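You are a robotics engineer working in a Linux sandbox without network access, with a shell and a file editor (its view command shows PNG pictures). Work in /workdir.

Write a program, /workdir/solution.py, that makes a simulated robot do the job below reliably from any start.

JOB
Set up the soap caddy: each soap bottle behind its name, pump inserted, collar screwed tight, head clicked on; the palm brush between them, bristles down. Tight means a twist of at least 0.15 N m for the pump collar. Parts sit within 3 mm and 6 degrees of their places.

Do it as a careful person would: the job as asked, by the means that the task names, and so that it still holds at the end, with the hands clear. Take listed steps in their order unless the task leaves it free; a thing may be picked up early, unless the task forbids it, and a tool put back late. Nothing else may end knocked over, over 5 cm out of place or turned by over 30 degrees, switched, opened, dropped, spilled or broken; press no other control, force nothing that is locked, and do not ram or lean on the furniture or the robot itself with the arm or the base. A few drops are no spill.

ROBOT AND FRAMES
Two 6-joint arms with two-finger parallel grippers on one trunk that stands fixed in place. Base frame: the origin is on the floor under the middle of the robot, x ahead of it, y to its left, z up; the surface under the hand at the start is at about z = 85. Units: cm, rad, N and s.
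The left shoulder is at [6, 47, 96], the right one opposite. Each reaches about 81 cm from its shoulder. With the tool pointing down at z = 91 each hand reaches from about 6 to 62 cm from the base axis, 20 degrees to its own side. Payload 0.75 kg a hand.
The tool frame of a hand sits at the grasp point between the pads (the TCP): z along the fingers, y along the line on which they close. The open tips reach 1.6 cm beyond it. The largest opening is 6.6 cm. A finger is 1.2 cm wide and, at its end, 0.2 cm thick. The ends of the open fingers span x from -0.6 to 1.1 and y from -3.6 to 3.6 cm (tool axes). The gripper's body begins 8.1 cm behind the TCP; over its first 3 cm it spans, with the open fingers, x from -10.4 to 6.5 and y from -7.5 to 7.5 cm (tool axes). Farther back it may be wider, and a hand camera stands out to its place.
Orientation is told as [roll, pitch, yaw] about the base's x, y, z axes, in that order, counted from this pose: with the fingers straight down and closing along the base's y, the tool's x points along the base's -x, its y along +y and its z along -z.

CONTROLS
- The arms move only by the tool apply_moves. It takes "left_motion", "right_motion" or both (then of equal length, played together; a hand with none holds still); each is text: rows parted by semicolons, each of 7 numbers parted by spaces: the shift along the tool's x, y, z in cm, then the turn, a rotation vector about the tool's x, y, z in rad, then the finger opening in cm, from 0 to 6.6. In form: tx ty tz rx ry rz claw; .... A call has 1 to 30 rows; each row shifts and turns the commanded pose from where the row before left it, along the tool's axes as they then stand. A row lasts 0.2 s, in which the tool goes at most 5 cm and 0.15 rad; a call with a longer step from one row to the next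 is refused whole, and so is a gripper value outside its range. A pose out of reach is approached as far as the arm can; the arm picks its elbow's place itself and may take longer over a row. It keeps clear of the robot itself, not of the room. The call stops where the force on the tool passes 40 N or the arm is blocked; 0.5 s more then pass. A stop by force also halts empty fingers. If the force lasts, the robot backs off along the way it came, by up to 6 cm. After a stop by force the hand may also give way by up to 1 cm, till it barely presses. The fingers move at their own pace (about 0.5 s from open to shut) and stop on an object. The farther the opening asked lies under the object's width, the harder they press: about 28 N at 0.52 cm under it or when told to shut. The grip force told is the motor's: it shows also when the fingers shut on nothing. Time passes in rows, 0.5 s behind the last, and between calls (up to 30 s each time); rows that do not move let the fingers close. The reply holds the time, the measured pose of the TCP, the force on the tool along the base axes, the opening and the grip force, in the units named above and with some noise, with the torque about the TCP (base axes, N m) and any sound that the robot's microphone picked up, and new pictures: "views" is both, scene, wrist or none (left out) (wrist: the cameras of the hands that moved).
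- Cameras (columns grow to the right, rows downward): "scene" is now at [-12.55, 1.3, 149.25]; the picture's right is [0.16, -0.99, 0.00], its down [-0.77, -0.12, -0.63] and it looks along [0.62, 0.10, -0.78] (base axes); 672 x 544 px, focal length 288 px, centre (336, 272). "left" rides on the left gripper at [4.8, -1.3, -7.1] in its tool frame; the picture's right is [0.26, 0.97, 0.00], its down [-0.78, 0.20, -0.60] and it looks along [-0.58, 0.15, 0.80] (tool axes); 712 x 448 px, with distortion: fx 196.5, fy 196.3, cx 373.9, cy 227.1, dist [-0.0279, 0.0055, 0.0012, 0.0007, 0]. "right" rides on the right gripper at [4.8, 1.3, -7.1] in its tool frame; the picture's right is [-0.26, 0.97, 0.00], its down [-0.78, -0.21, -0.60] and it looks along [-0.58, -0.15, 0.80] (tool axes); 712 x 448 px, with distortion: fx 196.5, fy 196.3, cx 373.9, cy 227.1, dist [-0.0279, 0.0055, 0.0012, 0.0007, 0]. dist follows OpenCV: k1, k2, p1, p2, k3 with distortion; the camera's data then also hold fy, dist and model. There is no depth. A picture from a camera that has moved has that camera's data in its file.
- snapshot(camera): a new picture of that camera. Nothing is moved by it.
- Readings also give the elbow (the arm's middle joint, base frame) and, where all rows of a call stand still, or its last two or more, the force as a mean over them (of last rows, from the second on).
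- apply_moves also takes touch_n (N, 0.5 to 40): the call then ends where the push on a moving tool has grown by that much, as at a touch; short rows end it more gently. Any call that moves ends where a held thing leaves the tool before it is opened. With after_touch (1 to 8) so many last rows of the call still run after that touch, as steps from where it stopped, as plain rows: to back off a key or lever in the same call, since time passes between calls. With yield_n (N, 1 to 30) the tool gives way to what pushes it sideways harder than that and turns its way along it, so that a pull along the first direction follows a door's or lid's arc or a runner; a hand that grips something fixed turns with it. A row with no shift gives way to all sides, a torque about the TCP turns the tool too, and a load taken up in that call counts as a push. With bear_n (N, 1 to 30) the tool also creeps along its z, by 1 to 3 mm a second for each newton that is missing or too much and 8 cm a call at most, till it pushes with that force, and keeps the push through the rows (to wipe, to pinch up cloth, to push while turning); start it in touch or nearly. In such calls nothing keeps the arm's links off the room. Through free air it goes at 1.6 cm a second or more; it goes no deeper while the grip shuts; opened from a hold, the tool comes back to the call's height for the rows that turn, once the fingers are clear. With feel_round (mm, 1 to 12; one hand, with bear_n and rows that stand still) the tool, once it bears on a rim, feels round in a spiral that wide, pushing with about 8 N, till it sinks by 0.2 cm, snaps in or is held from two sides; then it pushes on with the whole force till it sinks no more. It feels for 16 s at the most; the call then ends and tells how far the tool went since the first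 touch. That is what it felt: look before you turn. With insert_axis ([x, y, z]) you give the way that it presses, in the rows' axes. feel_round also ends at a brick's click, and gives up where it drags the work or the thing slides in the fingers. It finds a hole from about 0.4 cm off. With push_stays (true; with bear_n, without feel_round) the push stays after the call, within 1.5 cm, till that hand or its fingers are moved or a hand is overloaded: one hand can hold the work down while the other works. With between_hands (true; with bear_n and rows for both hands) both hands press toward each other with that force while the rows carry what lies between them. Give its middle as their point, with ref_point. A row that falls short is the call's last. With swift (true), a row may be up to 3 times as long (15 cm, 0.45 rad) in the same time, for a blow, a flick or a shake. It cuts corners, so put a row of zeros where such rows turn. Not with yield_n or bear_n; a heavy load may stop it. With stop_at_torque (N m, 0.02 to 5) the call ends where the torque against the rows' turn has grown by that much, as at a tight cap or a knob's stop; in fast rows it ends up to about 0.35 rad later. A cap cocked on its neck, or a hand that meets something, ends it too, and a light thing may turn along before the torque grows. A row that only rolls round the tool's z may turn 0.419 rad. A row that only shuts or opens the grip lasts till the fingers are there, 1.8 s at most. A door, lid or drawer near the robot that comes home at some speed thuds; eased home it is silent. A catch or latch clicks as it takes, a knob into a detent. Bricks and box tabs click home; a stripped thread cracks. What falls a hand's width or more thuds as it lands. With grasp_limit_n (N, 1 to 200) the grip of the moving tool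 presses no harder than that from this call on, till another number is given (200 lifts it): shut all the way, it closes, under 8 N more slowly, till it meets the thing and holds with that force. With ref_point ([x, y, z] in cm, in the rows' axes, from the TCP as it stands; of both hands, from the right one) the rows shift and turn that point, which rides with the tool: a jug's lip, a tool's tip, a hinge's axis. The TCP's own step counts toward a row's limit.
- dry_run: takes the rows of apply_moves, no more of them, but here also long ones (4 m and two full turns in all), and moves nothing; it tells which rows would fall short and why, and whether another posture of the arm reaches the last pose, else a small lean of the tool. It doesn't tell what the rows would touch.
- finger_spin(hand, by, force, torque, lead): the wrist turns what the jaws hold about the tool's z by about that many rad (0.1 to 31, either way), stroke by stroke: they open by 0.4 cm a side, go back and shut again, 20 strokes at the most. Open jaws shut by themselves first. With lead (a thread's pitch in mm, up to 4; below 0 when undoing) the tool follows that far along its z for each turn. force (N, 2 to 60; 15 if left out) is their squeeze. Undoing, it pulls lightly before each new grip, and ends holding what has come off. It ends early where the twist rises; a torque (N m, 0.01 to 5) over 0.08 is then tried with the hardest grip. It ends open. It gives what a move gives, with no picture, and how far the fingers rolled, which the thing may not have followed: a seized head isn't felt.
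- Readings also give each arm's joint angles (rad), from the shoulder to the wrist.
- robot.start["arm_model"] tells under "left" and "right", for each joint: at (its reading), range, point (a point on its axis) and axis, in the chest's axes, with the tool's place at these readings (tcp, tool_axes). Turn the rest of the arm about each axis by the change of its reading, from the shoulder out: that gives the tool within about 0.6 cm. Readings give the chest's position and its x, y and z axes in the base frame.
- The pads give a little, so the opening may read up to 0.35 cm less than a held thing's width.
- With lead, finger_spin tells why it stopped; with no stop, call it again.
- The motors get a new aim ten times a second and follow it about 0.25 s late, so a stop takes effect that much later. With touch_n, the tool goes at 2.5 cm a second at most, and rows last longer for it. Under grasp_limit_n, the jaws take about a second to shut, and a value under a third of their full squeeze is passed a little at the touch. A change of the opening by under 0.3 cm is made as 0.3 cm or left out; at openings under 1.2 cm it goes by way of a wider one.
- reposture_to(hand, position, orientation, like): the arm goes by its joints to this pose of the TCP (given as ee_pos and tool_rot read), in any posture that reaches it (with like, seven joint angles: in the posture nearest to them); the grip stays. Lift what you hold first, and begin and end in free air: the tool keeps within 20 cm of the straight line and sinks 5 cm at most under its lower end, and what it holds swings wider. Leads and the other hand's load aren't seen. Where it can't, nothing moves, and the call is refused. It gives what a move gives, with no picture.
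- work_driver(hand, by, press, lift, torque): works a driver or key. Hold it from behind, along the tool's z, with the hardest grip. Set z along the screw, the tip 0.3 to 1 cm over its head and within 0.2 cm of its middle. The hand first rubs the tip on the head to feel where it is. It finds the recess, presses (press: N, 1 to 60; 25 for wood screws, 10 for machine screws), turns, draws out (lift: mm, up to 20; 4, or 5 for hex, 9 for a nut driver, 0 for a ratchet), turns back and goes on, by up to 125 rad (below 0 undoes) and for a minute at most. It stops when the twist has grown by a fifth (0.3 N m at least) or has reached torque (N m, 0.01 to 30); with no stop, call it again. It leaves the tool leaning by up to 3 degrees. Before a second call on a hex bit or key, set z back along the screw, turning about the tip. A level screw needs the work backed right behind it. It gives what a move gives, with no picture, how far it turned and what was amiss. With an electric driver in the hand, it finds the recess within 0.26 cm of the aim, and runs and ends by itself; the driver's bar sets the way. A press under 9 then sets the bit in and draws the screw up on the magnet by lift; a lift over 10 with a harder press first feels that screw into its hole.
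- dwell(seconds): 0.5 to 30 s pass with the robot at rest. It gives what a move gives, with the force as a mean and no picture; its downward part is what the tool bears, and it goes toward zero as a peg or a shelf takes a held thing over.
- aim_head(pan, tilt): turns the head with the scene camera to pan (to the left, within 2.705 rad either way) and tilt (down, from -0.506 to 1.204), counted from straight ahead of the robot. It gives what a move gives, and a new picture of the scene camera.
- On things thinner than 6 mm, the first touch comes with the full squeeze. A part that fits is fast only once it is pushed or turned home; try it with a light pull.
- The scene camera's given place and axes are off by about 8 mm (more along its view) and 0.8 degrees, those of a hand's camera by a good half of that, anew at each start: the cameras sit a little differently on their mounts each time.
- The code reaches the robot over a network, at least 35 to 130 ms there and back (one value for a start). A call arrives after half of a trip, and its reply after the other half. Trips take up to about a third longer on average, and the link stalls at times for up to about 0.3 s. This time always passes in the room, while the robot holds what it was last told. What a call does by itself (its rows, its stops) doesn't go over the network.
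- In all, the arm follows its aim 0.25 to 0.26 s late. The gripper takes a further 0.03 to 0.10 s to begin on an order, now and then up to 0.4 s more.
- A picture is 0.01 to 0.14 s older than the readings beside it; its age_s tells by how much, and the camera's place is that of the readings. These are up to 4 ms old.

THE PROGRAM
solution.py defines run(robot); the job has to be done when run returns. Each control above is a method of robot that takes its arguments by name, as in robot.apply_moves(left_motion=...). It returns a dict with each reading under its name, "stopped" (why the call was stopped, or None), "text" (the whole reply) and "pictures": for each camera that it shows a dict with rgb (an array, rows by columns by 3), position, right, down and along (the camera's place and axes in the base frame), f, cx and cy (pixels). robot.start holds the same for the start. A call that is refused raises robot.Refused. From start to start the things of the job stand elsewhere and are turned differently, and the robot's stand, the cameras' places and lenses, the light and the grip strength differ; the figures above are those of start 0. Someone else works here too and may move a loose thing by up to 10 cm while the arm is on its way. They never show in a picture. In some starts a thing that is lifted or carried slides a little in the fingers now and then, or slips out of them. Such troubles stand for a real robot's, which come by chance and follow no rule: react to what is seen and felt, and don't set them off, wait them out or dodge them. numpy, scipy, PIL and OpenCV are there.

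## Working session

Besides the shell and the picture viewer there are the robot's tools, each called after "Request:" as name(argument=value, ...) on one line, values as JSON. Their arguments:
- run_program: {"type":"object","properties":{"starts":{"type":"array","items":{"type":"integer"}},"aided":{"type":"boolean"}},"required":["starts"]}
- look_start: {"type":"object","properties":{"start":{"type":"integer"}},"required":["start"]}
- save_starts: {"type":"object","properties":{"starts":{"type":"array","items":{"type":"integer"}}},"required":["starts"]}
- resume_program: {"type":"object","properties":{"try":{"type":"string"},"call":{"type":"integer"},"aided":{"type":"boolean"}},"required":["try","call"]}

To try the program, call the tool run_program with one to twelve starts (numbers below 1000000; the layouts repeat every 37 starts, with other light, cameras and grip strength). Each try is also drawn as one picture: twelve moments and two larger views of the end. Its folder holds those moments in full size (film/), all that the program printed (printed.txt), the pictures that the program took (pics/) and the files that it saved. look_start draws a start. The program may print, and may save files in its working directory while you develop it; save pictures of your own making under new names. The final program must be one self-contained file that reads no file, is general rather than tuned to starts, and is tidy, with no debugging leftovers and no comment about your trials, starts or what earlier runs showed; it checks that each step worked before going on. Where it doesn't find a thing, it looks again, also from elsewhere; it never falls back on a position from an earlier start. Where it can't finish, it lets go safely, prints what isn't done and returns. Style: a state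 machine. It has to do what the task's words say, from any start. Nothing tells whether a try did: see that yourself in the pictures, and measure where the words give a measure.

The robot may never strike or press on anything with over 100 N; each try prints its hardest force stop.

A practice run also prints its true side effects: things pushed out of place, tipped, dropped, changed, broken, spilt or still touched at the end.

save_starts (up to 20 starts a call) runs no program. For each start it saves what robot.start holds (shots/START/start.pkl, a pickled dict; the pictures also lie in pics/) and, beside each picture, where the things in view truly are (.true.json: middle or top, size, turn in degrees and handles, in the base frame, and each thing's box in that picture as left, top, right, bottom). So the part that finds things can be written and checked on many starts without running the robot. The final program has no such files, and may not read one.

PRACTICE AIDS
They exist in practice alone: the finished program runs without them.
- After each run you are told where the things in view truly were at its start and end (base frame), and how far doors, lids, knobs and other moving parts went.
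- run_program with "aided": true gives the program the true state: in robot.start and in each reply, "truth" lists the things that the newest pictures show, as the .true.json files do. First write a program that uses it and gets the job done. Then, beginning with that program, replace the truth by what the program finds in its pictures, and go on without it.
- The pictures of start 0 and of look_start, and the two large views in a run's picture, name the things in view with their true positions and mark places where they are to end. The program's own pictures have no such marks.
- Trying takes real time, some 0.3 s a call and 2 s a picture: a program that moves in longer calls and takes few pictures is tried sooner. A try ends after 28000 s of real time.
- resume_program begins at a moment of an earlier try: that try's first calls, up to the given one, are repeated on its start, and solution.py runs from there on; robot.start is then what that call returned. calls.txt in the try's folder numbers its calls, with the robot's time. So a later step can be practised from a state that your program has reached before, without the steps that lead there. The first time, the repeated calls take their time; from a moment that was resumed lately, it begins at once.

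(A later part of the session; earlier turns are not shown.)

View /workdir/dev/ends059.png

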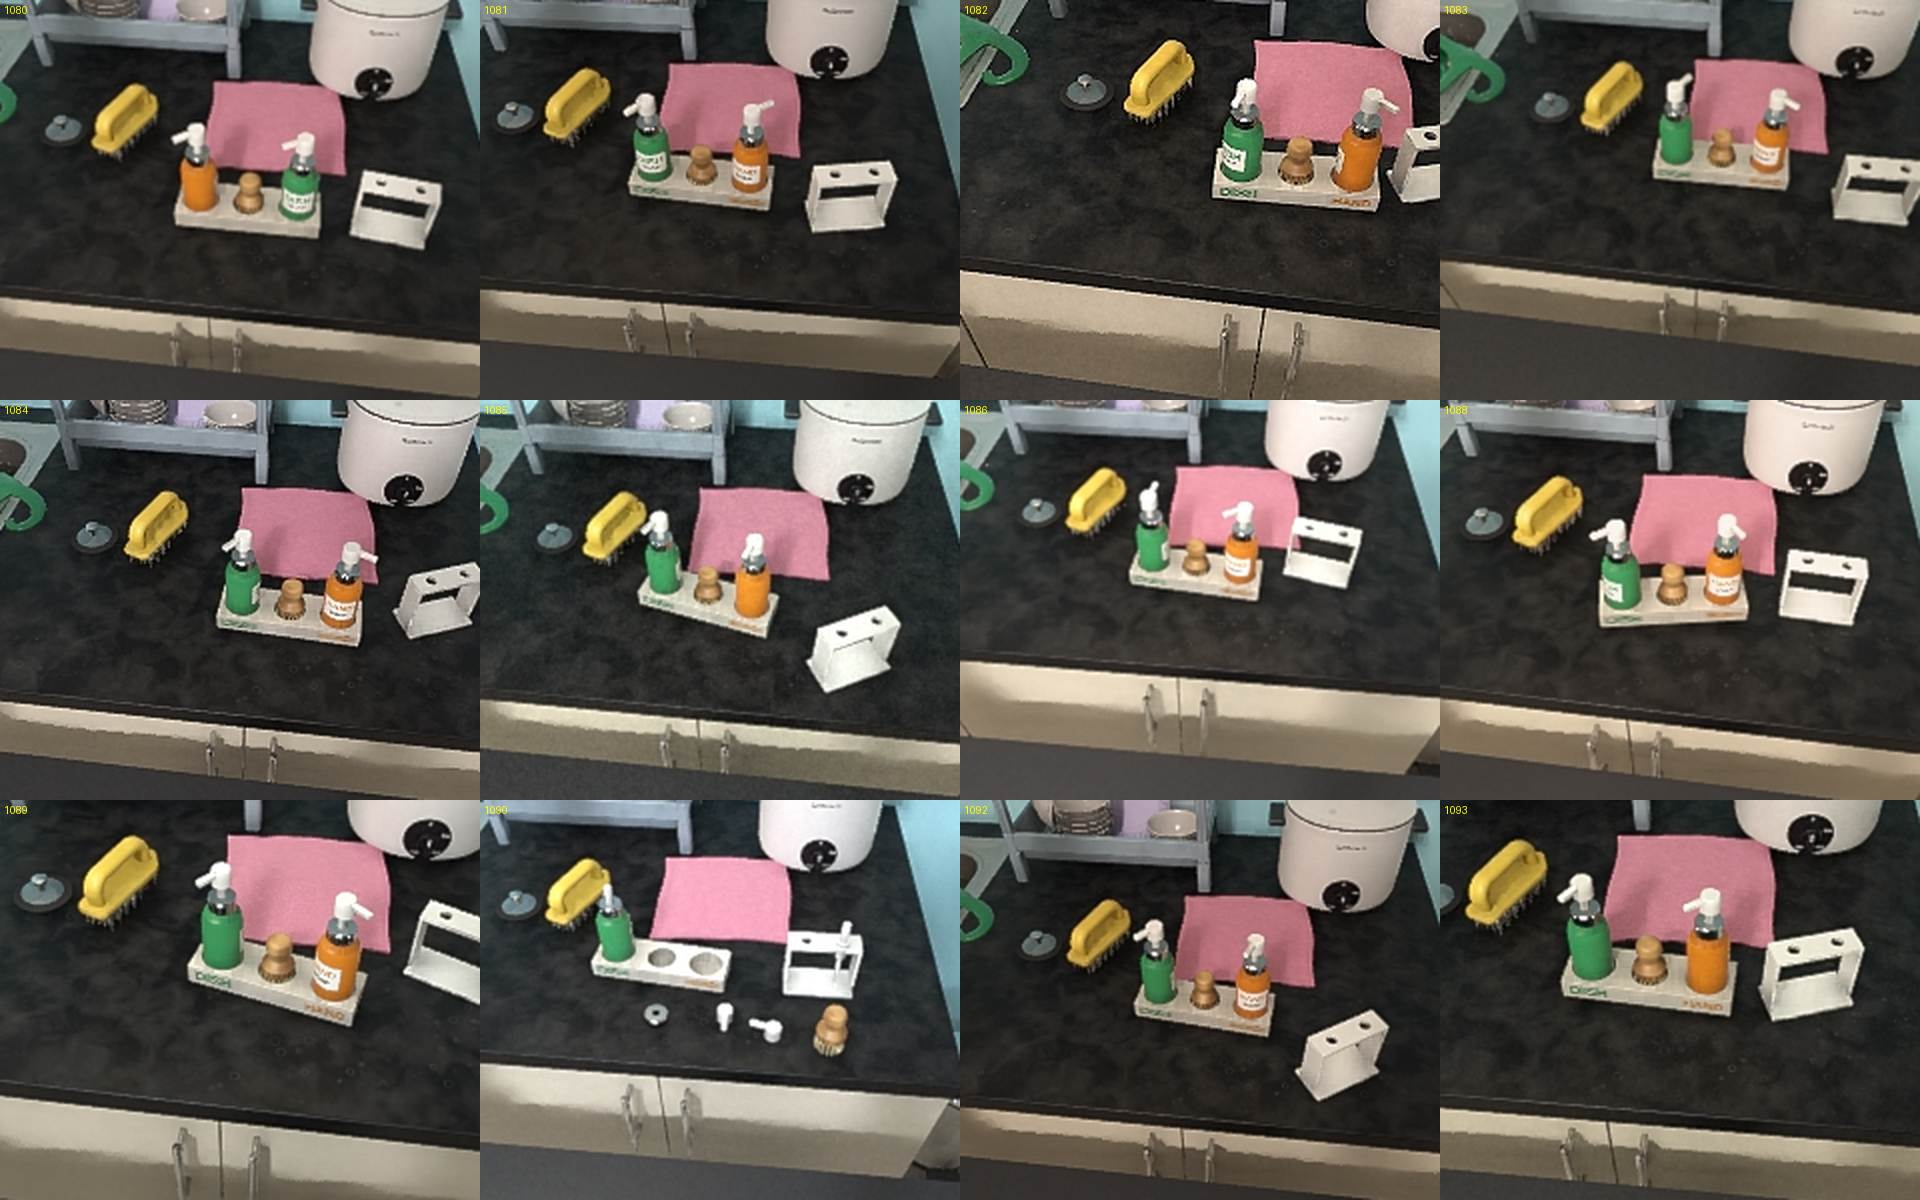

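```bash
cd /workdir && sed -n 1,400p solution.py
```

```text
"""Sets up the soap caddy with two arms.

The program first finds the caddy with the head's camera, and calibrates both arms and their cameras on its edges.
It keeps a model of the things on the counter, which it fits to close views before each grasp and each placing.
Each bottle goes behind its name and gets its pump insert and its collar, which one hand screws tight while the
other holds the bottle. Then the heads are clicked on, and the brush is set between the bottles.
A part that has been moved, has slid or has fallen is sought, stood up again if need be, and taken anew.

Lengths are in cm and angles in rad, in the base frame unless said otherwise. The state machine is the class Job.
"""

from collections import Counter
from contextlib import suppress
from copy import copy, deepcopy
from enum import Enum, auto
from functools import cache, partial
from itertools import product
from operator import itemgetter
from typing import NamedTuple

import cv2
import numpy as np
from scipy.spatial import cKDTree
from scipy.spatial.transform import Rotation

UP = np.array([0.0, 0.0, 1.0])
TOOL_DOWN = np.diag([-1.0, 1.0, -1.0])
COUNTER = 85.0
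NOTHING = np.zeros((0, 3))
first_item = itemgetter(0)


# ---------------------------------------------------------------- geometry

def turn(vector):
    """Rotation matrix of a rotation vector."""
    return cv2.Rodrigues(np.array(vector, float))[0]


def turn_vector(matrix):
    return Rotation.from_matrix(matrix).as_rotvec()


def angle_between(first, second):
    """The angle of the turn that takes one set of axes to another."""
    return norm(turn_vector(first @ second.T))


def about(axis, angles):
    """Rotation matrices about one of the frame's axes."""
    matrices, a, b = np.zeros(np.shape(angles) + (3, 3)), (axis + 1) % 3, (axis + 2) % 3
    matrices[..., axis, axis] = 1
    matrices[..., a, a] = matrices[..., b, b] = np.cos(angles)
    matrices[..., b, a], matrices[..., a, b] = np.sin(angles), -np.sin(angles)
    return matrices


def about_y(angles):
    return about(1, angles)


def about_z(angles):
    return about(2, angles)


def inverse(rotations):
    return np.swapaxes(rotations, -1, -2)


def leaning(heading, lean, roll=0.0):
    """Tool axes with the fingers leaning from straight down toward a heading."""
    return about_z(heading) @ about_y(-lean) @ TOOL_DOWN @ about_z(roll)


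def unit(vector):
    return vector / (np.linalg.norm(vector, axis=-1, keepdims=True) + 1e-12)


def norm(vector):
    return float(np.linalg.norm(vector))


def ramp(value, zero, one):
    return np.clip((value - zero) / (one - zero), 0, 1)


def cross(a, b):
    a, b = np.asarray(a), np.asarray(b)
    return a[..., [1, 2, 0]] * b[..., [2, 0, 1]] - a[..., [2, 0, 1]] * b[..., [1, 2, 0]]


def across(sights):
    """For each line of sight, the projection on to the plane across it."""
    return np.eye(3) - unit(sights)[:, :, None] * unit(sights)[:, None]


def sample(image, pixels):
    """Bilinear image values at an array of pixel positions."""
    flat = pixels.reshape(-1, 2).astype(np.float32)
    count = len(flat)
    grid = np.resize(flat, (count // 1024 + 1, 1024, 2))
    values = cv2.remap(image, grid[..., 0], grid[..., 1], cv2.INTER_LINEAR,
                       borderMode=cv2.BORDER_REPLICATE)
    return values.reshape((-1,) + image.shape[2:])[:count].reshape(pixels.shape[:-1] + image.shape[2:])


def slope_of(image, blur):
    """The gradient of a blurred image, scaled so that it gives the height of a step."""
    soft = cv2.GaussianBlur(image, (0, 0), blur)
    return np.dstack([cv2.Sobel(soft, -1, 1, 0), cv2.Sobel(soft, -1, 0, 1)]) * np.float32(0.31 * np.hypot(blur, 0.9))


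def doubled(x, y):
    """A direction with its angle doubled, so that it equals its opposite."""
    return np.stack([x * x - y * y, 2 * x * y], -1)


class View:
    """One picture with its lens and the best known pose of its camera.

    Its brightness is evened out by how bright white is in it and in the camera's earlier pictures."""

    def __init__(self, picture, whites=()):
        self.rgb = picture["rgb"]
        self.white = np.percentile(self.rgb[::3, ::3, 1], 97)
        self.gain = np.float32(min(220 / np.median([*whites, self.white]), 1.6))
        self.position = np.array(picture["position"], float)
        axes = np.array([picture["right"], picture["down"], picture["along"]], float).T
        self.axes = Rotation.from_matrix(axes).as_matrix()
        self.focal = np.array([picture["f"], picture.get("fy", picture["f"])], float)
        self.centre = np.array([picture["cx"], picture["cy"]], float) - 0.5
        self.distortion = np.array(picture.get("dist", np.zeros(5)), float)
        self.colour = cv2.GaussianBlur(self.rgb * self.gain, (0, 0), 0.7)
        self.free = np.zeros(self.rgb.shape[:2], np.float32)
        self.free[4:-4, 4:-4] = 1.0
        self.arm = self.joints = None
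        self.channels = {}

    def tint(self, colour):
        """The picture mixed into the one channel in which a colour stands out."""
        return self.kept(colour.mix, lambda: self.colour @ np.float32(colour.mix))

    def likeness(self, colour):
        """How much each pixel looks like a colour, from 0 to 1."""
        def work_out():
            red, green, blue = np.moveaxis(np.log(self.colour + 4), -1, 0)
            like = ramp(self.colour.max(-1), *colour.bright)
            for ratio, (least, most) in ((red - green, colour.red), (blue - green, colour.blue)):
                like *= ramp(np.maximum(least - ratio, ratio - most), 0.1, 0.0)
            return like
        return self.kept(colour, work_out)

    def grain(self, blur):
        """The doubled direction across the edge at each pixel; short where there is no clear edge."""
        def work_out():
            x, y = np.split(slope_of(self.colour, 0.7), 2, -1)
            strength = (x * x + y * y).mean(-1, keepdims=True)
            return cv2.GaussianBlur(doubled(x, y).mean(-2) / (strength + 225), (0, 0), blur)
        return self.kept(blur, work_out)

    def kept(self, key, work_out):
        if key not in self.channels:
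            self.channels[key] = work_out()
        return self.channels[key]

    def local(self, points):
        return (np.asarray(points, float) - self.position) @ self.axes

    def pixels(self, local):
        depth = np.maximum(local[..., 2], 0.3)
        x, y = np.clip(local[..., 0] / depth, -3, 3), np.clip(local[..., 1] / depth, -3, 3)
        k1, k2, p1, p2, k3 = self.distortion
        r2 = x * x + y * y
        gain = 1 + r2 * (k1 + r2 * (k2 + r2 * k3))
        u = x * gain + 2 * p1 * x * y + p2 * (r2 + 2 * x * x)
        v = y * gain + p1 * (r2 + 2 * y * y) + 2 * p2 * x * y
        return np.stack([u, v], -1) * self.focal + self.centre

    def project(self, points):
        return self.pixels(self.local(points))

    def sees(self, points):
        return (sample(self.free, self.project(points)) > 0.99) & (self.local(points)[..., 2] > 1)

    def cover(self, points, margin):
        """Mask of the pixels that the points' hull covers, with a margin in pixels."""
        local, mask = self.local(points), np.zeros(self.free.shape, np.uint8)
        if (local[:, 2] > 0.3).any():
            hull = cv2.convexHull(np.int32(self.pixels(local[local[:, 2] > 0.3]).round()))
            cv2.polylines(cv2.fillConvexPoly(mask, hull, 1), [hull], True, 1, 2 * margin + 1)
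        return mask > 0

    def outline(self, points, tangents, outward):
        """Pixels of points on an outline, and its outward normals in the picture."""
        pixels = self.project(points)
        along = self.project(points + 0.02 * tangents) - pixels
        normals = unit(np.c_[along[:, 1], -along[:, 0]])
        side = ((self.project(points + 0.02 * outward) - pixels) * normals).sum(1)
        return pixels, normals * np.where(side < 0, -1.0, 1.0)[:, None]


# ---------------------------------------------------------------- arms

MOVING_JOINTS = [0, 1, 3, 4, 5, 6]
JOINT_PLAY = np.radians([0.32, 0.72, 0.40, 0.14, 0.14, 0.16])
JOINT_STIFFNESS = np.array([50.0, 265.0, 250.0, 40.0, 60.0, 15.0])
OPEN, SHUT = 6.6, 0.3
TOUCH = 6.0  # a force in newtons that friction alone does not show at rest
# Cross sections of a finger: z, least and most x, and its inner and outer face beyond half the opening.
FINGER = np.array([[1.6, -0.35, 0.9, 0.0, 0.3], [-1.5, -1.3, 1.7, 0.2, 1.5], [-4.0, -2.1, 2.3, 0.4, 2.6],
                   [-5.2, -2.5, 3.0, 0.5, 2.9], [-6.0, -2.4, 2.7, 0.55, 2.9], [-8.1, -2.4, 2.5, 0.55, 2.9]])


class Setback(Exception):
    """A step did not go as planned."""


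class Shortfall(Setback):
    """A hand touched nothing, but did not get to where it was sent."""


def finger_corners(section, gap, side):
    z, least, most, inner, outer = section
    return np.array([[x, side * (gap / 2 + y), z] for x in (least, most) for y in (inner, outer)])


class Arm:
    """Kinematics and motion of one arm. Poses are true poses; joints are as the motors read them."""

    def __init__(self, robot, name):
        self.robot, self.name = robot, name
        model = robot.start["arm_model"][name]
        shoulder, elbow, wrist = np.array(model["point"])[[1, 3, 5]]
        self.shoulder = shoulder + robot.start["chest position"]
        self.side, self.sense = np.sign(shoulder[1]), np.sign(model["axis"][0][2])
        self.upper, self.fore, self.hand = norm(elbow - shoulder), norm(wrist - elbow), norm(model["tcp"] - wrist)
        self.bend = np.arctan2(cross(UP, elbow - shoulder) @ model["axis"][1], (elbow - shoulder)[2]) - model["at"][1]
        self.limits = np.array(model["range"])[MOVING_JOINTS]
        point, axes = self.chain(np.array(model["at"])[MOVING_JOINTS])[:2]
        camera = View(robot.start["pictures"][name])
        self.given_mount = (camera.position - point) @ axes, axes.T @ camera.axes
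        # Joint offsets, shift of the arm's foot, shift of the camera on the hand, and its turn about the TCP.
        self.errors = np.zeros(15)
        self.opening, self.partner, self.heard, self.mishaps, self.whites = OPEN, None, "", [], []
        self.counter_edge = 0.0
        self.read(robot.start)
        self.forget_command()
        self.view_in(robot.start)

    # Kinematics, for one set of joint angles or for arrays of them

    def chain(self, joints):
        """The TCP's pose and the joints' pivots and axes for exact joint angles."""
        waist, shoulder, elbow, twist, pitch, roll = np.moveaxis(joints, -1, 0)
        base = about_z(self.sense * waist)
        forearm = base @ about_y(shoulder + elbow) @ about_z(self.sense * twist)
        tool = forearm @ about_y(pitch) @ about_z(self.sense * roll)
        elbow_at = self.shoulder + self.upper * (base @ about_y(shoulder + self.bend))[..., 2]
        wrist_at = elbow_at + self.fore * forearm[..., 2]
        pivots = np.broadcast_arrays(self.shoulder, self.shoulder, elbow_at, wrist_at, wrist_at, wrist_at)
        hinges = (self.sense * base[..., 2], base[..., 1], base[..., 1],
                  self.sense * forearm[..., 2], forearm[..., 1], self.sense * tool[..., 2])
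        return wrist_at + self.hand * tool[..., 2], tool, np.stack(pivots, -2), np.stack(hinges, -2)

    def true_chain(self, joints):
        point, axes, pivots, hinges = self.chain(joints + self.errors[:6])
        return point + self.errors[6:9], axes, pivots + self.errors[6:9], hinges

    def pose(self, joints=None):
        return self.true_chain(self.joints if joints is None else joints)[:2]

    def mount(self):
        rotation = turn(self.errors[12:15])
        return rotation @ self.given_mount[0] + self.errors[9:12], rotation @ self.given_mount[1]

    def camera_pose(self, joints):
        (point, axes), (offset, rotation) = self.pose(joints), self.mount()
        return point + axes @ offset, axes @ rotation

    def reach(self, wrist):
        """The first three exact joint angles that take the wrist to a point, or as near as it gets."""
        x, y, z = np.moveaxis(wrist - self.shoulder, -1, 0)
        cosine = (x * x + y * y + z * z - self.upper ** 2 - self.fore ** 2) / (2 * self.upper * self.fore)
        fold = np.arccos(np.clip(cosine, -1, 1))
        spread = np.arctan2(self.fore * np.sin(fold), self.upper + self.fore * np.cos(fold))
        return self.sense * np.arctan2(y, x), np.arctan2(np.hypot(x, y), z) - spread - self.bend, fold + self.bend

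    def solve(self, points, axes, seed=np.zeros(6)):
        """Joint paths through rows of poses, with the wrist turning on smoothly from the seed."""
        waist, shoulder, elbow = self.reach(points - self.errors[6:9] - self.hand * axes[..., 2])
        wrist = inverse(about_z(self.sense * waist) @ about_y(shoulder + elbow)) @ axes

        def continued(angles, first, period):
            return np.unwrap(np.concatenate([np.full_like(angles[..., :1], first), angles], -1), period=period)[..., 1:]

        bearing = self.sense * np.arctan2(wrist[..., 1, 2], wrist[..., 0, 2])
        twist = continued(bearing, seed[3], np.pi)
        pitch = np.arccos(np.clip(wrist[..., 2, 2], -1, 1)) * np.cos(twist - bearing)
        roll = self.sense * np.arctan2(wrist[..., 2, 1], -wrist[..., 2, 0]) + twist - bearing
        roll = continued(roll, seed[5], 2 * np.pi)
        return np.stack([waist, shoulder, elbow, twist, pitch, roll], -1) - self.errors[:6]

    def postures(self, points, axes, seed=np.zeros(6)):
        """Joints for poses that do not follow one another."""
        return self.solve(points[..., None, :], axes[..., None, :, :], seed)[..., 0, :]

    def strain(self, joints):
        """How awkward postures are: zero at ease, more where motions have failed, infinite where unworkable."""
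        room = np.minimum(joints - self.limits[:, 0], self.limits[:, 1] - joints).min(-1)
        elbow, pitch = joints[..., 2], np.abs(joints[..., 4] + self.errors[4] / 2) - abs(self.errors[4] / 2)
        awkward = ramp(room, 0.4, 0.1) + 3 * ramp(elbow, 1.0, 0.4) ** 2 + 2 * ramp(pitch, 0.5, 0.15) ** 2
        for mishap in self.mishaps:
            awkward = awkward + 1.5 * ramp(np.linalg.norm(joints - mishap, axis=-1), 0.8, 0.2)
        return np.where((room > 0.06) & (elbow > 0.46) & (pitch > 0.2), awkward, np.inf)

    def span(self):
        """How far apart the fingers will be in the next motion: as ordered, or as what they hold keeps them."""
        return self.opening or self.gap

    def heading_to(self, point):
        return np.arctan2(point[..., 1] - self.shoulder[1], point[..., 0] - self.shoulder[0])

    def line(self, point, axes, seed=None, step=1.0):
        """Joint path along a straight line to a pose."""
        seed = self.joints if seed is None else seed
        at, at_axes = self.pose(seed)
        rotation = turn_vector(axes @ at_axes.T)
        count = int(max(1, np.ceil(norm(point - at) / step), np.ceil(norm(rotation) / 0.1)))
        shares = np.arange(1, count + 1)[:, None] / count
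        turned = Rotation.from_rotvec(shares * rotation).as_matrix() @ at_axes
        path = self.solve(at + shares * (point - at), turned, seed)
        if norm(self.pose(path[-1])[0] - point) > 0.5 or np.abs(np.diff(np.vstack([seed, path]), axis=0)).max() > 0.7:
            raise Setback("the arm cannot follow a straight line here")
        return path

    def sweep(self, start, goal):
        """Joint path that turns all joints evenly to the goal. Through a straight wrist, only its pitch changes."""
        stops, path = [start, goal], []
        if start[4] * goal[4] < 0:
            straight = start + (goal - start) * start[4] / (start[4] - goal[4])
            stops[1:1] = [straight + 0.22 * np.sign(end[4]) * np.eye(6)[4] for end in stops]
        for first, last in zip(stops, stops[1:]):
            points, axes = self.pose(np.linspace(first, last, 7))
            size = max(np.linalg.norm(np.diff(points, axis=0), axis=1).max() / 3.5,
                       np.linalg.norm(turn_vector(axes[1:] @ inverse(axes[:-1])), axis=1).max() / 0.11)
            count = int(max(1, np.ceil(6 * size), np.ceil(np.abs(last - first).max() / 0.15)))
            path.append(np.linspace(first, last, count + 1)[1:])
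        return np.vstack(path)

    # Readings

    def read(self, reply):
        self.reply, name = reply, self.name
        self.gap = reply[name + "_finger_gap"]
        self.force = np.array(reply.get(name + "_mean force", reply[name + "_wrist_force"]))
        self.torque = np.array(reply[name + "_ft_torque"])
        self.joints = np.array(reply[name + "_joint angles"])[MOVING_JOINTS]
        if self.joints[2] > 0.7:
            wrist = reply[name + "_ee_pos"] - self.hand * self.chain(self.joints)[1][:, 2]
            self.joints[:3] = (self.joints[:3] + self.reach(wrist)) / 2

    def note(self, reply):
        """Take in the reply to a motion; it is a setback if that was cut short."""
        self.read(reply)
        self.partner.read(reply)
        self.heard += str(reply.get("heard", ""))
        if reply["stopped"] or "out of reach" in reply["text"]:
            if "left the tool" not in reply["text"]:
                self.mishaps.append(self.goal)
            self.forget_command()
            raise Setback(reply["stopped"]) if reply["stopped"] else Shortfall(f"the {self.name} hand fell short")
        return reply

    def call(self, rows, **options):
        return self.note(self.robot.apply_moves(**{self.name + "_motion": ";".join(rows)}, **options))

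    def view_in(self, reply):
        """The hand camera's view in a reply, with the hand's own fingers struck from it."""
        view = View(reply["pictures"][self.name], self.whites[:10])
        self.whites.append(view.white)
        view.arm, view.joints = self, self.joints
        view.position, view.axes = self.camera_pose(self.joints)
        point, axes = self.pose()
        for side, (near, far) in product((-1, 1), zip(FINGER, FINGER[1:])):
            corners = np.vstack([finger_corners(section, self.gap, side) for section in np.linspace(near, far, 6)])
            view.free[view.cover(point + corners @ axes.T, 4)] = 0
        self.lens = view
        return view

    def look(self):
        return self.view_in(self.call([f"0 0 0 0 0 0 {self.opening:.2f}"], views="wrist"))

    # Motion. The command is the goal, plus the lag that the joints' friction takes up, plus a load.

    def send(self, rows):
        for first in range(0, len(rows), 30):
            self.call(rows[first:first + 30])

    def forget_command(self):
        self.goal, self.lag, self.load, self.run = self.joints, np.zeros(6), np.zeros(6), np.zeros(6)
```

```bash
cd /workdir && sed -n 400,830p solution.py
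```

```text
        self.goal, self.lag, self.load, self.run = self.joints, np.zeros(6), np.zeros(6), np.zeros(6)

    def rows(self, aims):
        """Rows that take the command through these joint angles."""
        points, axes = self.chain(np.array(aims))[:2]
        rows = []
        for shift, frame, rotation in zip(np.diff(points, axis=0), axes, turn_vector(inverse(axes[:-1]) @ axes[1:])):
            count = int(max(1, np.ceil(norm(shift) / 4.8), np.ceil(norm(rotation) / 0.145)))
            for k in range(count):
                values = *(shift @ frame @ turn(rotation * k / count) / count), *rotation / count, self.opening
                rows.append(" ".join(f"{value:.5f}" for value in values))
        return rows

    def anchor(self):
        """Count on from where the arm has got to, so that its sag is made up for."""
        slack = np.clip(self.goal + self.lag - self.joints, -JOINT_PLAY, JOINT_PLAY)
        self.goal, self.lag = self.joints, np.where(np.abs(self.run) > 0.03, self.lag, slack)

    def follow(self, path, rest=0, touching=False, push=0.0):
        """Run along a joint path, bearing down with a push in newtons."""
        if not touching:
            self.anchor()
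        aims = [self.goal + self.lag + self.load]
        for joints in path:
            step = np.where(np.abs(joints - self.goal) > 0.0008, joints - self.goal, 0.0)
            self.lag = np.where(step != 0, np.sign(step) * JOINT_PLAY, self.lag)
            self.goal, self.run = self.goal + step, np.where(step * self.run < 0, 0.0, self.run) + step
            point, _, pivots, hinges = self.true_chain(self.goal)
            self.load = -push * cross(hinges, point - pivots)[:, 2] / 100 / JOINT_STIFFNESS
            aims.append(self.goal + self.lag + self.load)
        self.send(self.rows(aims + aims[-1:] * rest))

    def travel(self, path):
        """Run along a long joint path. A straight wrist is crossed from rest, by the pitch joint alone."""
        path = path[np.r_[np.abs(path[:-1, 4]) > 0.2, True]]
        for stretch in np.split(path, np.flatnonzero(path[1:, 4] * path[:-1, 4] < 0) + 1):
            if stretch[0, 4] * self.joints[4] < 0.02:
                self.follow(np.linspace(self.joints, np.r_[self.joints[:4], stretch[0, 4], self.joints[5]], 5)[1:])
            self.follow(stretch)
        (point, axes), (goal, goal_axes) = self.pose(), self.pose(path[-1])
        if norm(point - goal) > 2.5 or angle_between(axes, goal_axes) > 0.2:
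            raise Shortfall(f"the {self.name} hand has not arrived")

    def relax(self):
        """Take the command back to where the arm is, so that it presses on nothing."""
        aims = np.linspace(self.goal + self.lag + self.load, self.joints, 3)
        self.forget_command()
        self.send(self.rows(aims))

    def settle(self, point, axes, level=0.1, height=0.2, tries=5):
        """Creep up on a pose till the readings agree with it, but stay above whatever holds the tool up."""
        for _ in range(tries):
            at, at_axes = self.pose()
            if self.force[2] > TOUCH:
                point = np.r_[point[:2], max(point[2], at[2] + height)]
            if norm((at - point)[:2]) < level and abs((at - point)[2]) < height and angle_between(axes, at_axes) < 0.02:
                break
            self.follow(self.line(point, axes), rest=1)

    def grip(self, opening):
        self.opening = opening
        self.send([f"0 0 0 0 0 0 {opening:.2f}"] * 3)


# ---------------------------------------------------------------- things

class Colour(NamedTuple):
    """Log ratios of red and of blue to green, the brightness at which it starts, and a telling channel mix."""
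    red: tuple
    blue: tuple
    bright: tuple
    mix: tuple = (0.25, 0.5, 0.25)


WHITE = Colour((-0.1, 0.16), (-0.24, 0.08), (85, 130))
CHROME = Colour((-0.25, 0.3), (-0.4, 0.2), (65, 115))
GREEN = Colour((-1.5, -0.35), (-0.75, -0.25), (30, 50), (-1.5, 1.5, 0.0))
ORANGE = Colour((0.36, 0.8), (-2.0, -0.68), (50, 80), (1.0, 0.0, -1.0))
YELLOW = Colour((0.02, 0.26), (-1.1, -0.62), (60, 90), (0.5, 0.5, -1.0))
WOOD = Colour((0.16, 0.36), (-0.58, -0.28), (42, 68), (1.0, 0.0, -1.25))


class Shape:
    """A body of revolution (heights and radii) with boxes on it (middle and half size), in its own axes.

    rings: edges on its end faces (height, radius, and whether the face lies inside or outside).
    two_way: it may be darker or brighter than what is behind it. bright_top: only its top stands out.
    rim: how far inside its outline its true colour begins."""

    def __init__(self, colour, profile=(), boxes=(), rings=(), two_way=False, bright_top=False, rim=0.3):
        self.colour, self.rings, self.two_way, self.bright_top, self.rim = colour, rings, two_way, bright_top, rim
        self.boxes = np.array(boxes, float).reshape(-1, 2, 3)
        self.profile = np.array([(profile[0][0], 0), *profile, (profile[-1][0], 0)] if profile else []).reshape(-1, 2)
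        around = np.linspace(0, 2 * np.pi, 12, endpoint=False)
        self.pieces = [np.vstack([circle(z, r, around) for z, r in np.linspace(a, b, int(norm(b - a) / 1.5) + 2)])
                       for a, b in zip(self.profile, self.profile[1:]) if b[0] > a[0]]
        self.pieces += [box_points(middle, half, 1.5) for middle, half in self.boxes]
        self.skin = np.unique(np.vstack(self.pieces).round(3), axis=0)
        self.height = self.skin[:, 2].max()
        self.radius = np.linalg.norm(self.skin[:, :2], axis=1).max()

    def distance(self, points):
        """Signed distance of points from the surface."""
        nearest = np.full(len(points), np.inf)
        if len(self.profile):
            flat = np.c_[points[:, 2], np.hypot(points[:, 0], points[:, 1])]
            offsets, edges = flat[:, None] - self.profile[:-1], np.diff(self.profile, axis=0)
            share = np.clip((offsets * edges).sum(-1) / (edges ** 2).sum(-1), 0, 1)
            nearest = np.sqrt(((offsets - share[..., None] * edges) ** 2).sum(-1).min(1))
            nearest[flat[:, 1] < np.interp(flat[:, 0], *self.profile.T, left=-1, right=-1)] *= -1
        for middle, half in self.boxes:
            beyond = np.abs(points - middle) - half
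            nearest = np.minimum(nearest, np.linalg.norm(np.maximum(beyond, 0), axis=1) + np.minimum(beyond.max(1), 0))
        return nearest

    def outline(self, eye, step):
        """Points, tangents and outward directions of the edges that show from the eye."""
        rings = [arc(z, r, np.arange(0, 2 * np.pi, step / r), (0, way)) for z, r, way in self.rings
                 if self.bright_top or unit(eye - z * UP)[2] * (z - self.height / 2) > 0.1]
        parts = [box_outline(eye, middle, half, step, self.bright_top) for middle, half in self.boxes]
        if self.bright_top:
            return join(parts + rings)
        points, tangents, outward = join(parts + list(revolved_outline(self.profile, eye, step)))
        beside, sight = points + 0.12 * outward, unit(eye - points)
        line = beside[:, None] + np.linspace(-1, 1, 41)[:, None] ** 3 * 11 * sight[:, None]
        bare = self.distance(line.reshape(-1, 3)).reshape(line.shape[:2]).min(1) > 0
        return join([(points[bare], tangents[bare], outward[bare])] + rings)


def join(outlines):
    return tuple(np.vstack(column) for column in zip([NOTHING] * 3, *outlines))


def circle(z, radius, angles):
    return np.c_[radius * np.cos(angles), radius * np.sin(angles), np.full(len(angles), z)]


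def arc(z, radius, angles, normal):
    return circle(z, radius, angles), circle(0, 1, angles + np.pi / 2), circle(*normal, angles)


def box_points(middle, half, step):
    """Points on the faces of a box."""
    grid = np.stack(np.meshgrid(*[np.linspace(-1, 1, int(2 * size / step) + 2) for size in half]), -1).reshape(-1, 3)
    return middle + grid[np.abs(grid).max(1) > 0.999] * half


def box_outline(eye, middle, half, step, whole_top):
    """The silhouette of a box, and if asked all edges of its top face."""
    eye, parts = eye - middle, []
    for a in range(3):
        b, c = (a + 1) % 3, (a + 2) % 3
        along = np.arange(-half[a] + step * 0.7, half[a] - step / 2, step)
        for sign_b, sign_c in ((-1, -1), (-1, 1), (1, -1), (1, 1)):
            corner = sign_b * np.eye(3)[b] + sign_c * np.eye(3)[c]
            on_top = whole_top and corner[2] > 0
            if on_top or (sign_b * eye[b] > half[b]) != (sign_c * eye[c] > half[c]):
                parts.append(np.broadcast_arrays(middle + corner * half + along[:, None] * np.eye(3)[a],
                                                 np.eye(3)[a], unit(corner - on_top * UP)))
    return join(parts)


def revolved_outline(profile, eye, step):
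    edges = np.diff(profile, axis=0)
    normals = unit(np.c_[-edges[:, 1], edges[:, 0]])
    away, toward = norm(eye[:2]), np.arctan2(eye[1], eye[0])
    for k, ((z, r), edge, (lift, flare)) in enumerate(zip(profile, edges, normals)):
        cosine = (r - lift * (eye[2] - z) / flare) / away if flare > 1e-3 else 2.0
        if abs(cosine) < 1:
            shares = np.arange(step / 2, norm(edge), step)[:, None] / norm(edge)
            for angle in toward + np.array([[-1], [1]]) * np.arccos(cosine):
                along = circle(*edge, angle)
                yield (circle(z, r, angle) + shares * along, np.repeat(unit(along), len(shares), 0),
                       np.repeat(circle(lift, flare, angle), len(shares), 0))
        if k:
            angles = np.arange(0, 2 * np.pi, step / r)
            sight = eye - circle(z, r, angles)
            below, above = ((circle(*normal, angles) * sight).sum(1) > 0 for normal in normals[k - 1:k + 1])
            yield arc(z, r, angles[below != above], unit(normals[k - 1] + normals[k]))


BOTTLE_PROFILE = [(0.0, 2.5), (0.15, 2.6), (8.3, 2.6), (9.35, 2.48), (10.2, 1.3), (11.48, 1.3), (11.58, 1.2)]
SHAPES = {
    "caddy": Shape(WHITE, boxes=[[(0, 0, 1.55), (10.98, 3.49, 1.39)]], bright_top=True),
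    "stand": Shape(WHITE, boxes=[[(0, 0, 0.25), (5.5, 3.0, 0.25)], [(0, 0, 9.1), (5.5, 1.8, 0.3)],
                                 [(5.3, 0, 4.6), (0.2, 1.8, 4.3)], [(-5.3, 0, 4.6), (0.2, 1.8, 4.3)]], two_way=True),
    "scrubber": Shape(YELLOW, boxes=[[(0, 0, 3.0), (7.9, 2.6, 0.6)], [(0, 0, 5.9), (6.0, 1.1, 2.3)]]),
    "dish bottle": Shape(GREEN, BOTTLE_PROFILE, rim=1.0),
    "hand bottle": Shape(ORANGE, BOTTLE_PROFILE, rim=1.0),
    "brush": Shape(WOOD, [(0.0, 2.05), (3.1, 2.25), (4.25, 1.2), (4.6, 1.2), (5.9, 1.65), (6.9, 1.6), (7.4, 1.0)]),
    "collar": Shape(CHROME, [(0.0, 1.7), (1.8, 1.7)], rings=[(1.8, 1.68, 1), (1.8, 0.58, -1)], bright_top=True),
    "fallen collar": Shape(CHROME, [(0.0, 1.7), (1.8, 1.7)], two_way=True,
                           rings=[(1.8, 1.68, 1), (1.8, 0.58, -1), (0.0, 1.68, 1), (0.0, 1.42, -1)]),
    "head": Shape(WHITE, [(0.0, 1.19), (2.0, 1.19), (2.19, 1.0)], [[(2.28, 0, 1.7), (1.3, 0.38, 0.32)]],
                  rings=[(0.0, 0.63, -1)], two_way=True),
    "insert": Shape(WHITE, [(0.0, 0.31), (4.7, 0.31), (5.7, 0.75), (8.5, 0.75), (8.5, 1.25), (8.8, 1.25),
                            (8.8, 0.55), (12.0, 0.55), (12.1, 0.46)], two_way=True),
}


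class Thing:
    """A thing's kind and pose (the middle of its foot, and its axes), and the things that it carries."""

    turned = 0.0       # how far it has been screwed on
    fast = False       # screwed tight or clicked on
    set_aside = False  # taken from its place to be worked on
    unseen = 0         # how many close looks in a row have missed it
    seat = None        # where its foot belongs in the thing that carries it
    trace = None       # its outline as it showed when a hand took it

    def __init__(self, kind, foot, axes=np.eye(3), fallen=False):
        self.kind, self.foot, self.axes, self.fallen = kind, np.array(foot, float), axes, fallen
        self.carries = []

    def entry_in(self, table):
        return table.get("fallen " * self.fallen + self.kind, table.get(self.kind))

    @property
    def shape(self):
        return self.entry_in(SHAPES)

    def at(self, local):
        return self.foot + np.asarray(local, float) @ self.axes.T

    def local(self, points):
        return (points - self.foot) @ self.axes

    def on_axis(self, height):
        return self.at([0, 0, height])

    def middle(self):
        return self.on_axis(self.shape.height / 2)

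    def surface(self):
        return self.at(self.shape.skin)

    def lowest(self):
        return self.surface()[:, 2].min()

    def tilt(self):
        return float(np.arccos(np.clip(self.axes[2, 2], -1, 1)))

    def family(self):
        return [self] + [thing for child in self.carries for thing in child.family()]

    def part(self, kind):
        return next((thing for thing in self.family() if thing.kind == kind), None)

    def part_at(self, seat):
        return next((part for part in self.carries if norm(part.seat - seat) < 1.5), None)

    def place(self, foot, axes):
        """Give the thing a new pose; what it carries goes along, and back to the middle of its seat."""
        for child in self.carries:
            child.place(foot + axes @ child.seat, axes @ self.axes.T @ child.axes)
        self.foot, self.axes = foot, axes

    def straighten(self, foot):
        self.place(foot, about_z(np.arctan2(self.axes[1, 0], self.axes[0, 0]) * bool(len(self.shape.boxes))))

    def take(self, part, seat):
        """Carry a part, upright, in a seat."""
        self.carries = [other for other in self.carries if other is not part] + [part]
        part.seat, part.fallen = np.array(seat, float), False
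        part.straighten(self.at(seat))

    def moved(self, shift=(0, 0, 0), rotation=np.eye(3), pivot=None):
        """A bare copy, shifted, and turned about a height on its axis."""
        other, centre = copy(self), self.middle() if pivot is None else self.on_axis(pivot)
        other.foot, other.axes = centre + shift + rotation @ (self.foot - centre), rotation @ self.axes
        other.carries = []
        return other

    def cover(self, view):
        """Mask of the pixels that the thing takes up in a view."""
        return np.any([view.cover(self.at(piece), 2) for piece in self.shape.pieces], 0)

    def distance(self, points, within):
        """Signed distance of points from the thing, capped at a limit."""
        local, distances = self.local(points), np.zeros(points.shape[:-1]) + within
        near = ((np.hypot(local[..., 0], local[..., 1]) < self.shape.radius + within)
                & (np.abs(local[..., 2] - self.shape.height / 2) < self.shape.height / 2 + within))
        distances[near] = np.minimum(self.shape.distance(local[near]), distances[near])
        return distances

    def outline(self, view, others=(), step=None):
        """The edges that show in a view, less those that other things hide."""
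        step = step or max(0.1, min(0.4, self.shape.radius / 8))
        edges = self.trace or self.shape.outline(self.local(view.position), step)
        points, tangents, outward = (part @ self.axes.T for part in edges)
        points = points + self.foot
        sight = view.position - points
        depths = np.minimum(0.2 + np.linspace(0, 5, 56) ** 2, np.linalg.norm(sight, axis=1)[:, None])
        line = (points + 0.1 * outward)[:, None] + depths[..., None] * unit(sight)[:, None]
        # Below its middle, chrome mirrors the counter and does not stand out from it.
        bare = (points[:, 2] > self.middle()[2] - 0.3) | (self.shape.colour is not CHROME)
        for other in others:
            bare &= other.distance(line, 0.2).min(1) > 0.1
        return points[bare], tangents[bare], outward[bare]


# ---------------------------------------------------------------- fitting things to pictures

def find_edges(image, pixels, normals, reach, two_way):
    """Strongest fall (or change) of the image along each normal: the edge pixels and their contrast."""
    steps = np.arange(-reach - 1.5, reach + 1.51, 0.5)
    profile = sample(image, pixels[:, None] + steps[None, :, None] * normals[:, None])
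    fall, steps = profile[:, :-4] - profile[:, 4:], steps[2:-2]
    if two_way:
        fall = np.sqrt(np.mean(fall ** 2, -1))
    peaks = fall[:, 1:-1] * (fall[:, 1:-1] >= np.maximum(fall[:, :-2], fall[:, 2:]))
    rows, best = np.arange(len(pixels)), np.argmax(peaks * np.exp(-0.5 * (steps[1:-1] / reach) ** 2), 1)
    before, peak, after = (fall[rows, best + k] for k in range(3))
    shift = steps[best + 1] + 0.25 * np.clip((before - after) / np.minimum(before - 2 * peak + after, -1e-6), -2, 2)
    return pixels + shift[:, None] * normals, peaks[rows, best]


def in_picture(view, outline):
    """The part of an outline that is in a picture, thinned out to what its pixels resolve."""
    spaced = np.unique((view.project(outline[0]) / 1.5).round() @ [10000, 1], return_index=True)[1]
    return [part[spaced[view.sees(outline[0][spaced])]] for part in outline]


def match_edges(view, thing, others, reach, contrast=10):
    """Match a thing's outline to edges. Returns points with their edge pixels and normals, and how many are in view."""
    points, tangents, outward = in_picture(view, thing.outline(view, others))
    pixels, normals = view.outline(points, tangents, outward)
    two_way = thing.shape.two_way or bool(thing.trace)
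    image = view.colour if two_way else view.tint(thing.shape.colour)
    edges, strength = find_edges(image, pixels, normals, reach, two_way)
    good = (strength > contrast) & (sample(view.free, edges) > 0.99)
    return (points[good], edges[good], normals[good]), len(points)


def misfit_of(view, points, edges, normals):
    """How many pixels each point lies outside its edge, and the gradient of that in space."""
    pixels = view.project(points)
    gradient = [((view.project(points + 0.01 * axis) - pixels) * normals).sum(1) * 100 for axis in np.eye(3)]
    return ((pixels - edges) * normals).sum(1), np.stack(gradient, 1)


def traced(thing, view, others=()):
    """A bare copy of a thing, with an outline that is bent to the edges which it shows in a view."""
    points, tangents, outward = in_picture(view, thing.outline(view, [*others, *thing.family()[1:]], 0.06))
    pixels, normals = view.outline(points, tangents, outward)
    edges, strength = find_edges(view.colour, pixels, normals, 4, True)
    misfit, gradient = misfit_of(view, points, edges, normals)
    points = points - gradient * (misfit / (gradient ** 2).sum(1))[:, None]
    good = (strength > 12) & ((sample(view.grain(0.3), edges) * doubled(*normals.T)).sum(1) > 0.15)
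    other = thing.moved()
    other.trace = thing.local(points[good]), tangents[good] @ thing.axes, outward[good] @ thing.axes
    return other


def robust_weights(misfit, scale):
    return 1.0 / (1.0 + (misfit / scale) ** 2)


def uncovered(view, things):
    """The usable part of a picture, less what these things take up."""
    free = view.free.copy()
    for thing in things:
        free[thing.cover(view)] = 0
    return free


def search(view, free, trials, extent):
    """Shift trial poses of a thing over a level range. Returns scored poses, best first, that don't overlap."""
    shape, distance = trials[0].shape, norm(trials[0].middle() - view.position)
    pixel = distance / view.focal[0]
    step = max(min(0.4, max(extent) / 15), shape.radius / 12 * min(1, max(extent) / 4), 1.3 * pixel)
    shifts = np.array(list(product(*(step * np.arange(-(size // step), size // step + 1) for size in extent), [0])))
    like, blur, edgewise = view.likeness(shape.colour), max(0.7, 0.5 * step / pixel), trials[0].fallen
    field, body = (view.grain(0.6 * blur) if edgewise else -slope_of(like, blur)) * free[..., None], like * free
    found = []
    for trial in trials:
        points, _, outward = trial.outline(view)
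        core = (points - 0.3 * outward)[::max(1, len(points) // 14)]
        fill = np.concatenate([sample(body, view.project(core + batch[:, None])).mean(1)
                               for batch in np.array_split(shifts, 1 + len(shifts) // 2000)])
        hopeful, fill = shifts[fill > 0.2], fill[fill > 0.2]
        tiles = np.round(hopeful / (distance / (3 if edgewise else 6))) @ [1000, 1, 0]
        for tile in np.unique(tiles):
            group = hopeful[tiles == tile]
            outline = trial.moved(group.mean(0)).outline(view, step=max(2.5 * pixel, shape.radius / 10))
            if len(outline[0]) < 6:
                continue
            pixels = view.project(outline[0] + (group - group.mean(0))[:, None])
            normals = view.outline(*outline)[1]
            falls = (sample(field, pixels) * (doubled(*normals.T) if edgewise else normals)).sum(-1)
            scores = 0.8 * np.clip(falls, -0.5, 0.9).mean(1) + 0.2 * fill[tiles == tile]
            found += [(scores[k], trial, group[k]) for k in np.argsort(-scores)[:25]]
    best = []
    for score, trial, shift in sorted(found, key=lambda entry: -entry[0])[:1500]:
        if len(best) < 6 and all(norm(trial.middle() + shift - other.middle()) > 3.0 for _, other in best):
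            best.append((float(score), trial.moved(shift)))
    return best


def support(thing, views, others):
    """How well the views bear a pose out, from 0 to 1: by its edges, its colour, and how much of it they show."""
    edges, colours, shown = [], [], []
    for view in views:
        outline = in_picture(view, thing.outline(view, others, 0.15))
        pixels, normals = view.outline(*outline)
        misses = np.linalg.norm(find_edges(view.colour, pixels, normals, 3, True)[0] - pixels, axis=1)
        edges.append((sample(view.grain(0.3), pixels) * doubled(*normals.T)).sum(1) * robust_weights(misses, 1.5))
        inside = view.project(outline[0] - thing.shape.rim * outline[2])
        colours.append(sample(view.likeness(thing.shape.colour), inside))
        shown.append(min(1.0, 4 * len(pixels) / len(thing.outline(view, (), 0.15)[0])))
    edge, colour = (np.concatenate(values).sum() / max(1, sum(map(len, values))) for values in (edges, colours))
    return edge * ramp(colour, 0.0, 0.4) * min(1.0, 1.4 * np.mean(shown))


def narrowing(first):
    """How many pixels away edges are sought, round by round."""
    return [reach for reach in (18, 13, 9, 6, 4, 3, 2, 2) if reach <= first]


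def fit(thing, views, others, spread, frame=np.eye(3), pivot=None, reaches=narrowing(6)):
    """Settle a copy of a thing on the edges in the views. Returns the share of its outline that fits, and the copy.

    spread: how far it may shift along, and turn about, the frame's axes; it turns about the height pivot.
    The share is low if the last view disagrees, since the thing may have been moved after the others."""
    spread = np.r_[spread, 0.3] + 1e-5
    change, share = np.zeros(7), 0.0
    for reach in reaches:
        normal, pull, seen, met = np.diag(spread ** -2.0), change / spread ** 2, 0, 0
        centre = thing.middle() if pivot is None else thing.on_axis(pivot)
        for view in views:
            matches, count = match_edges(view, thing, others, reach)
```

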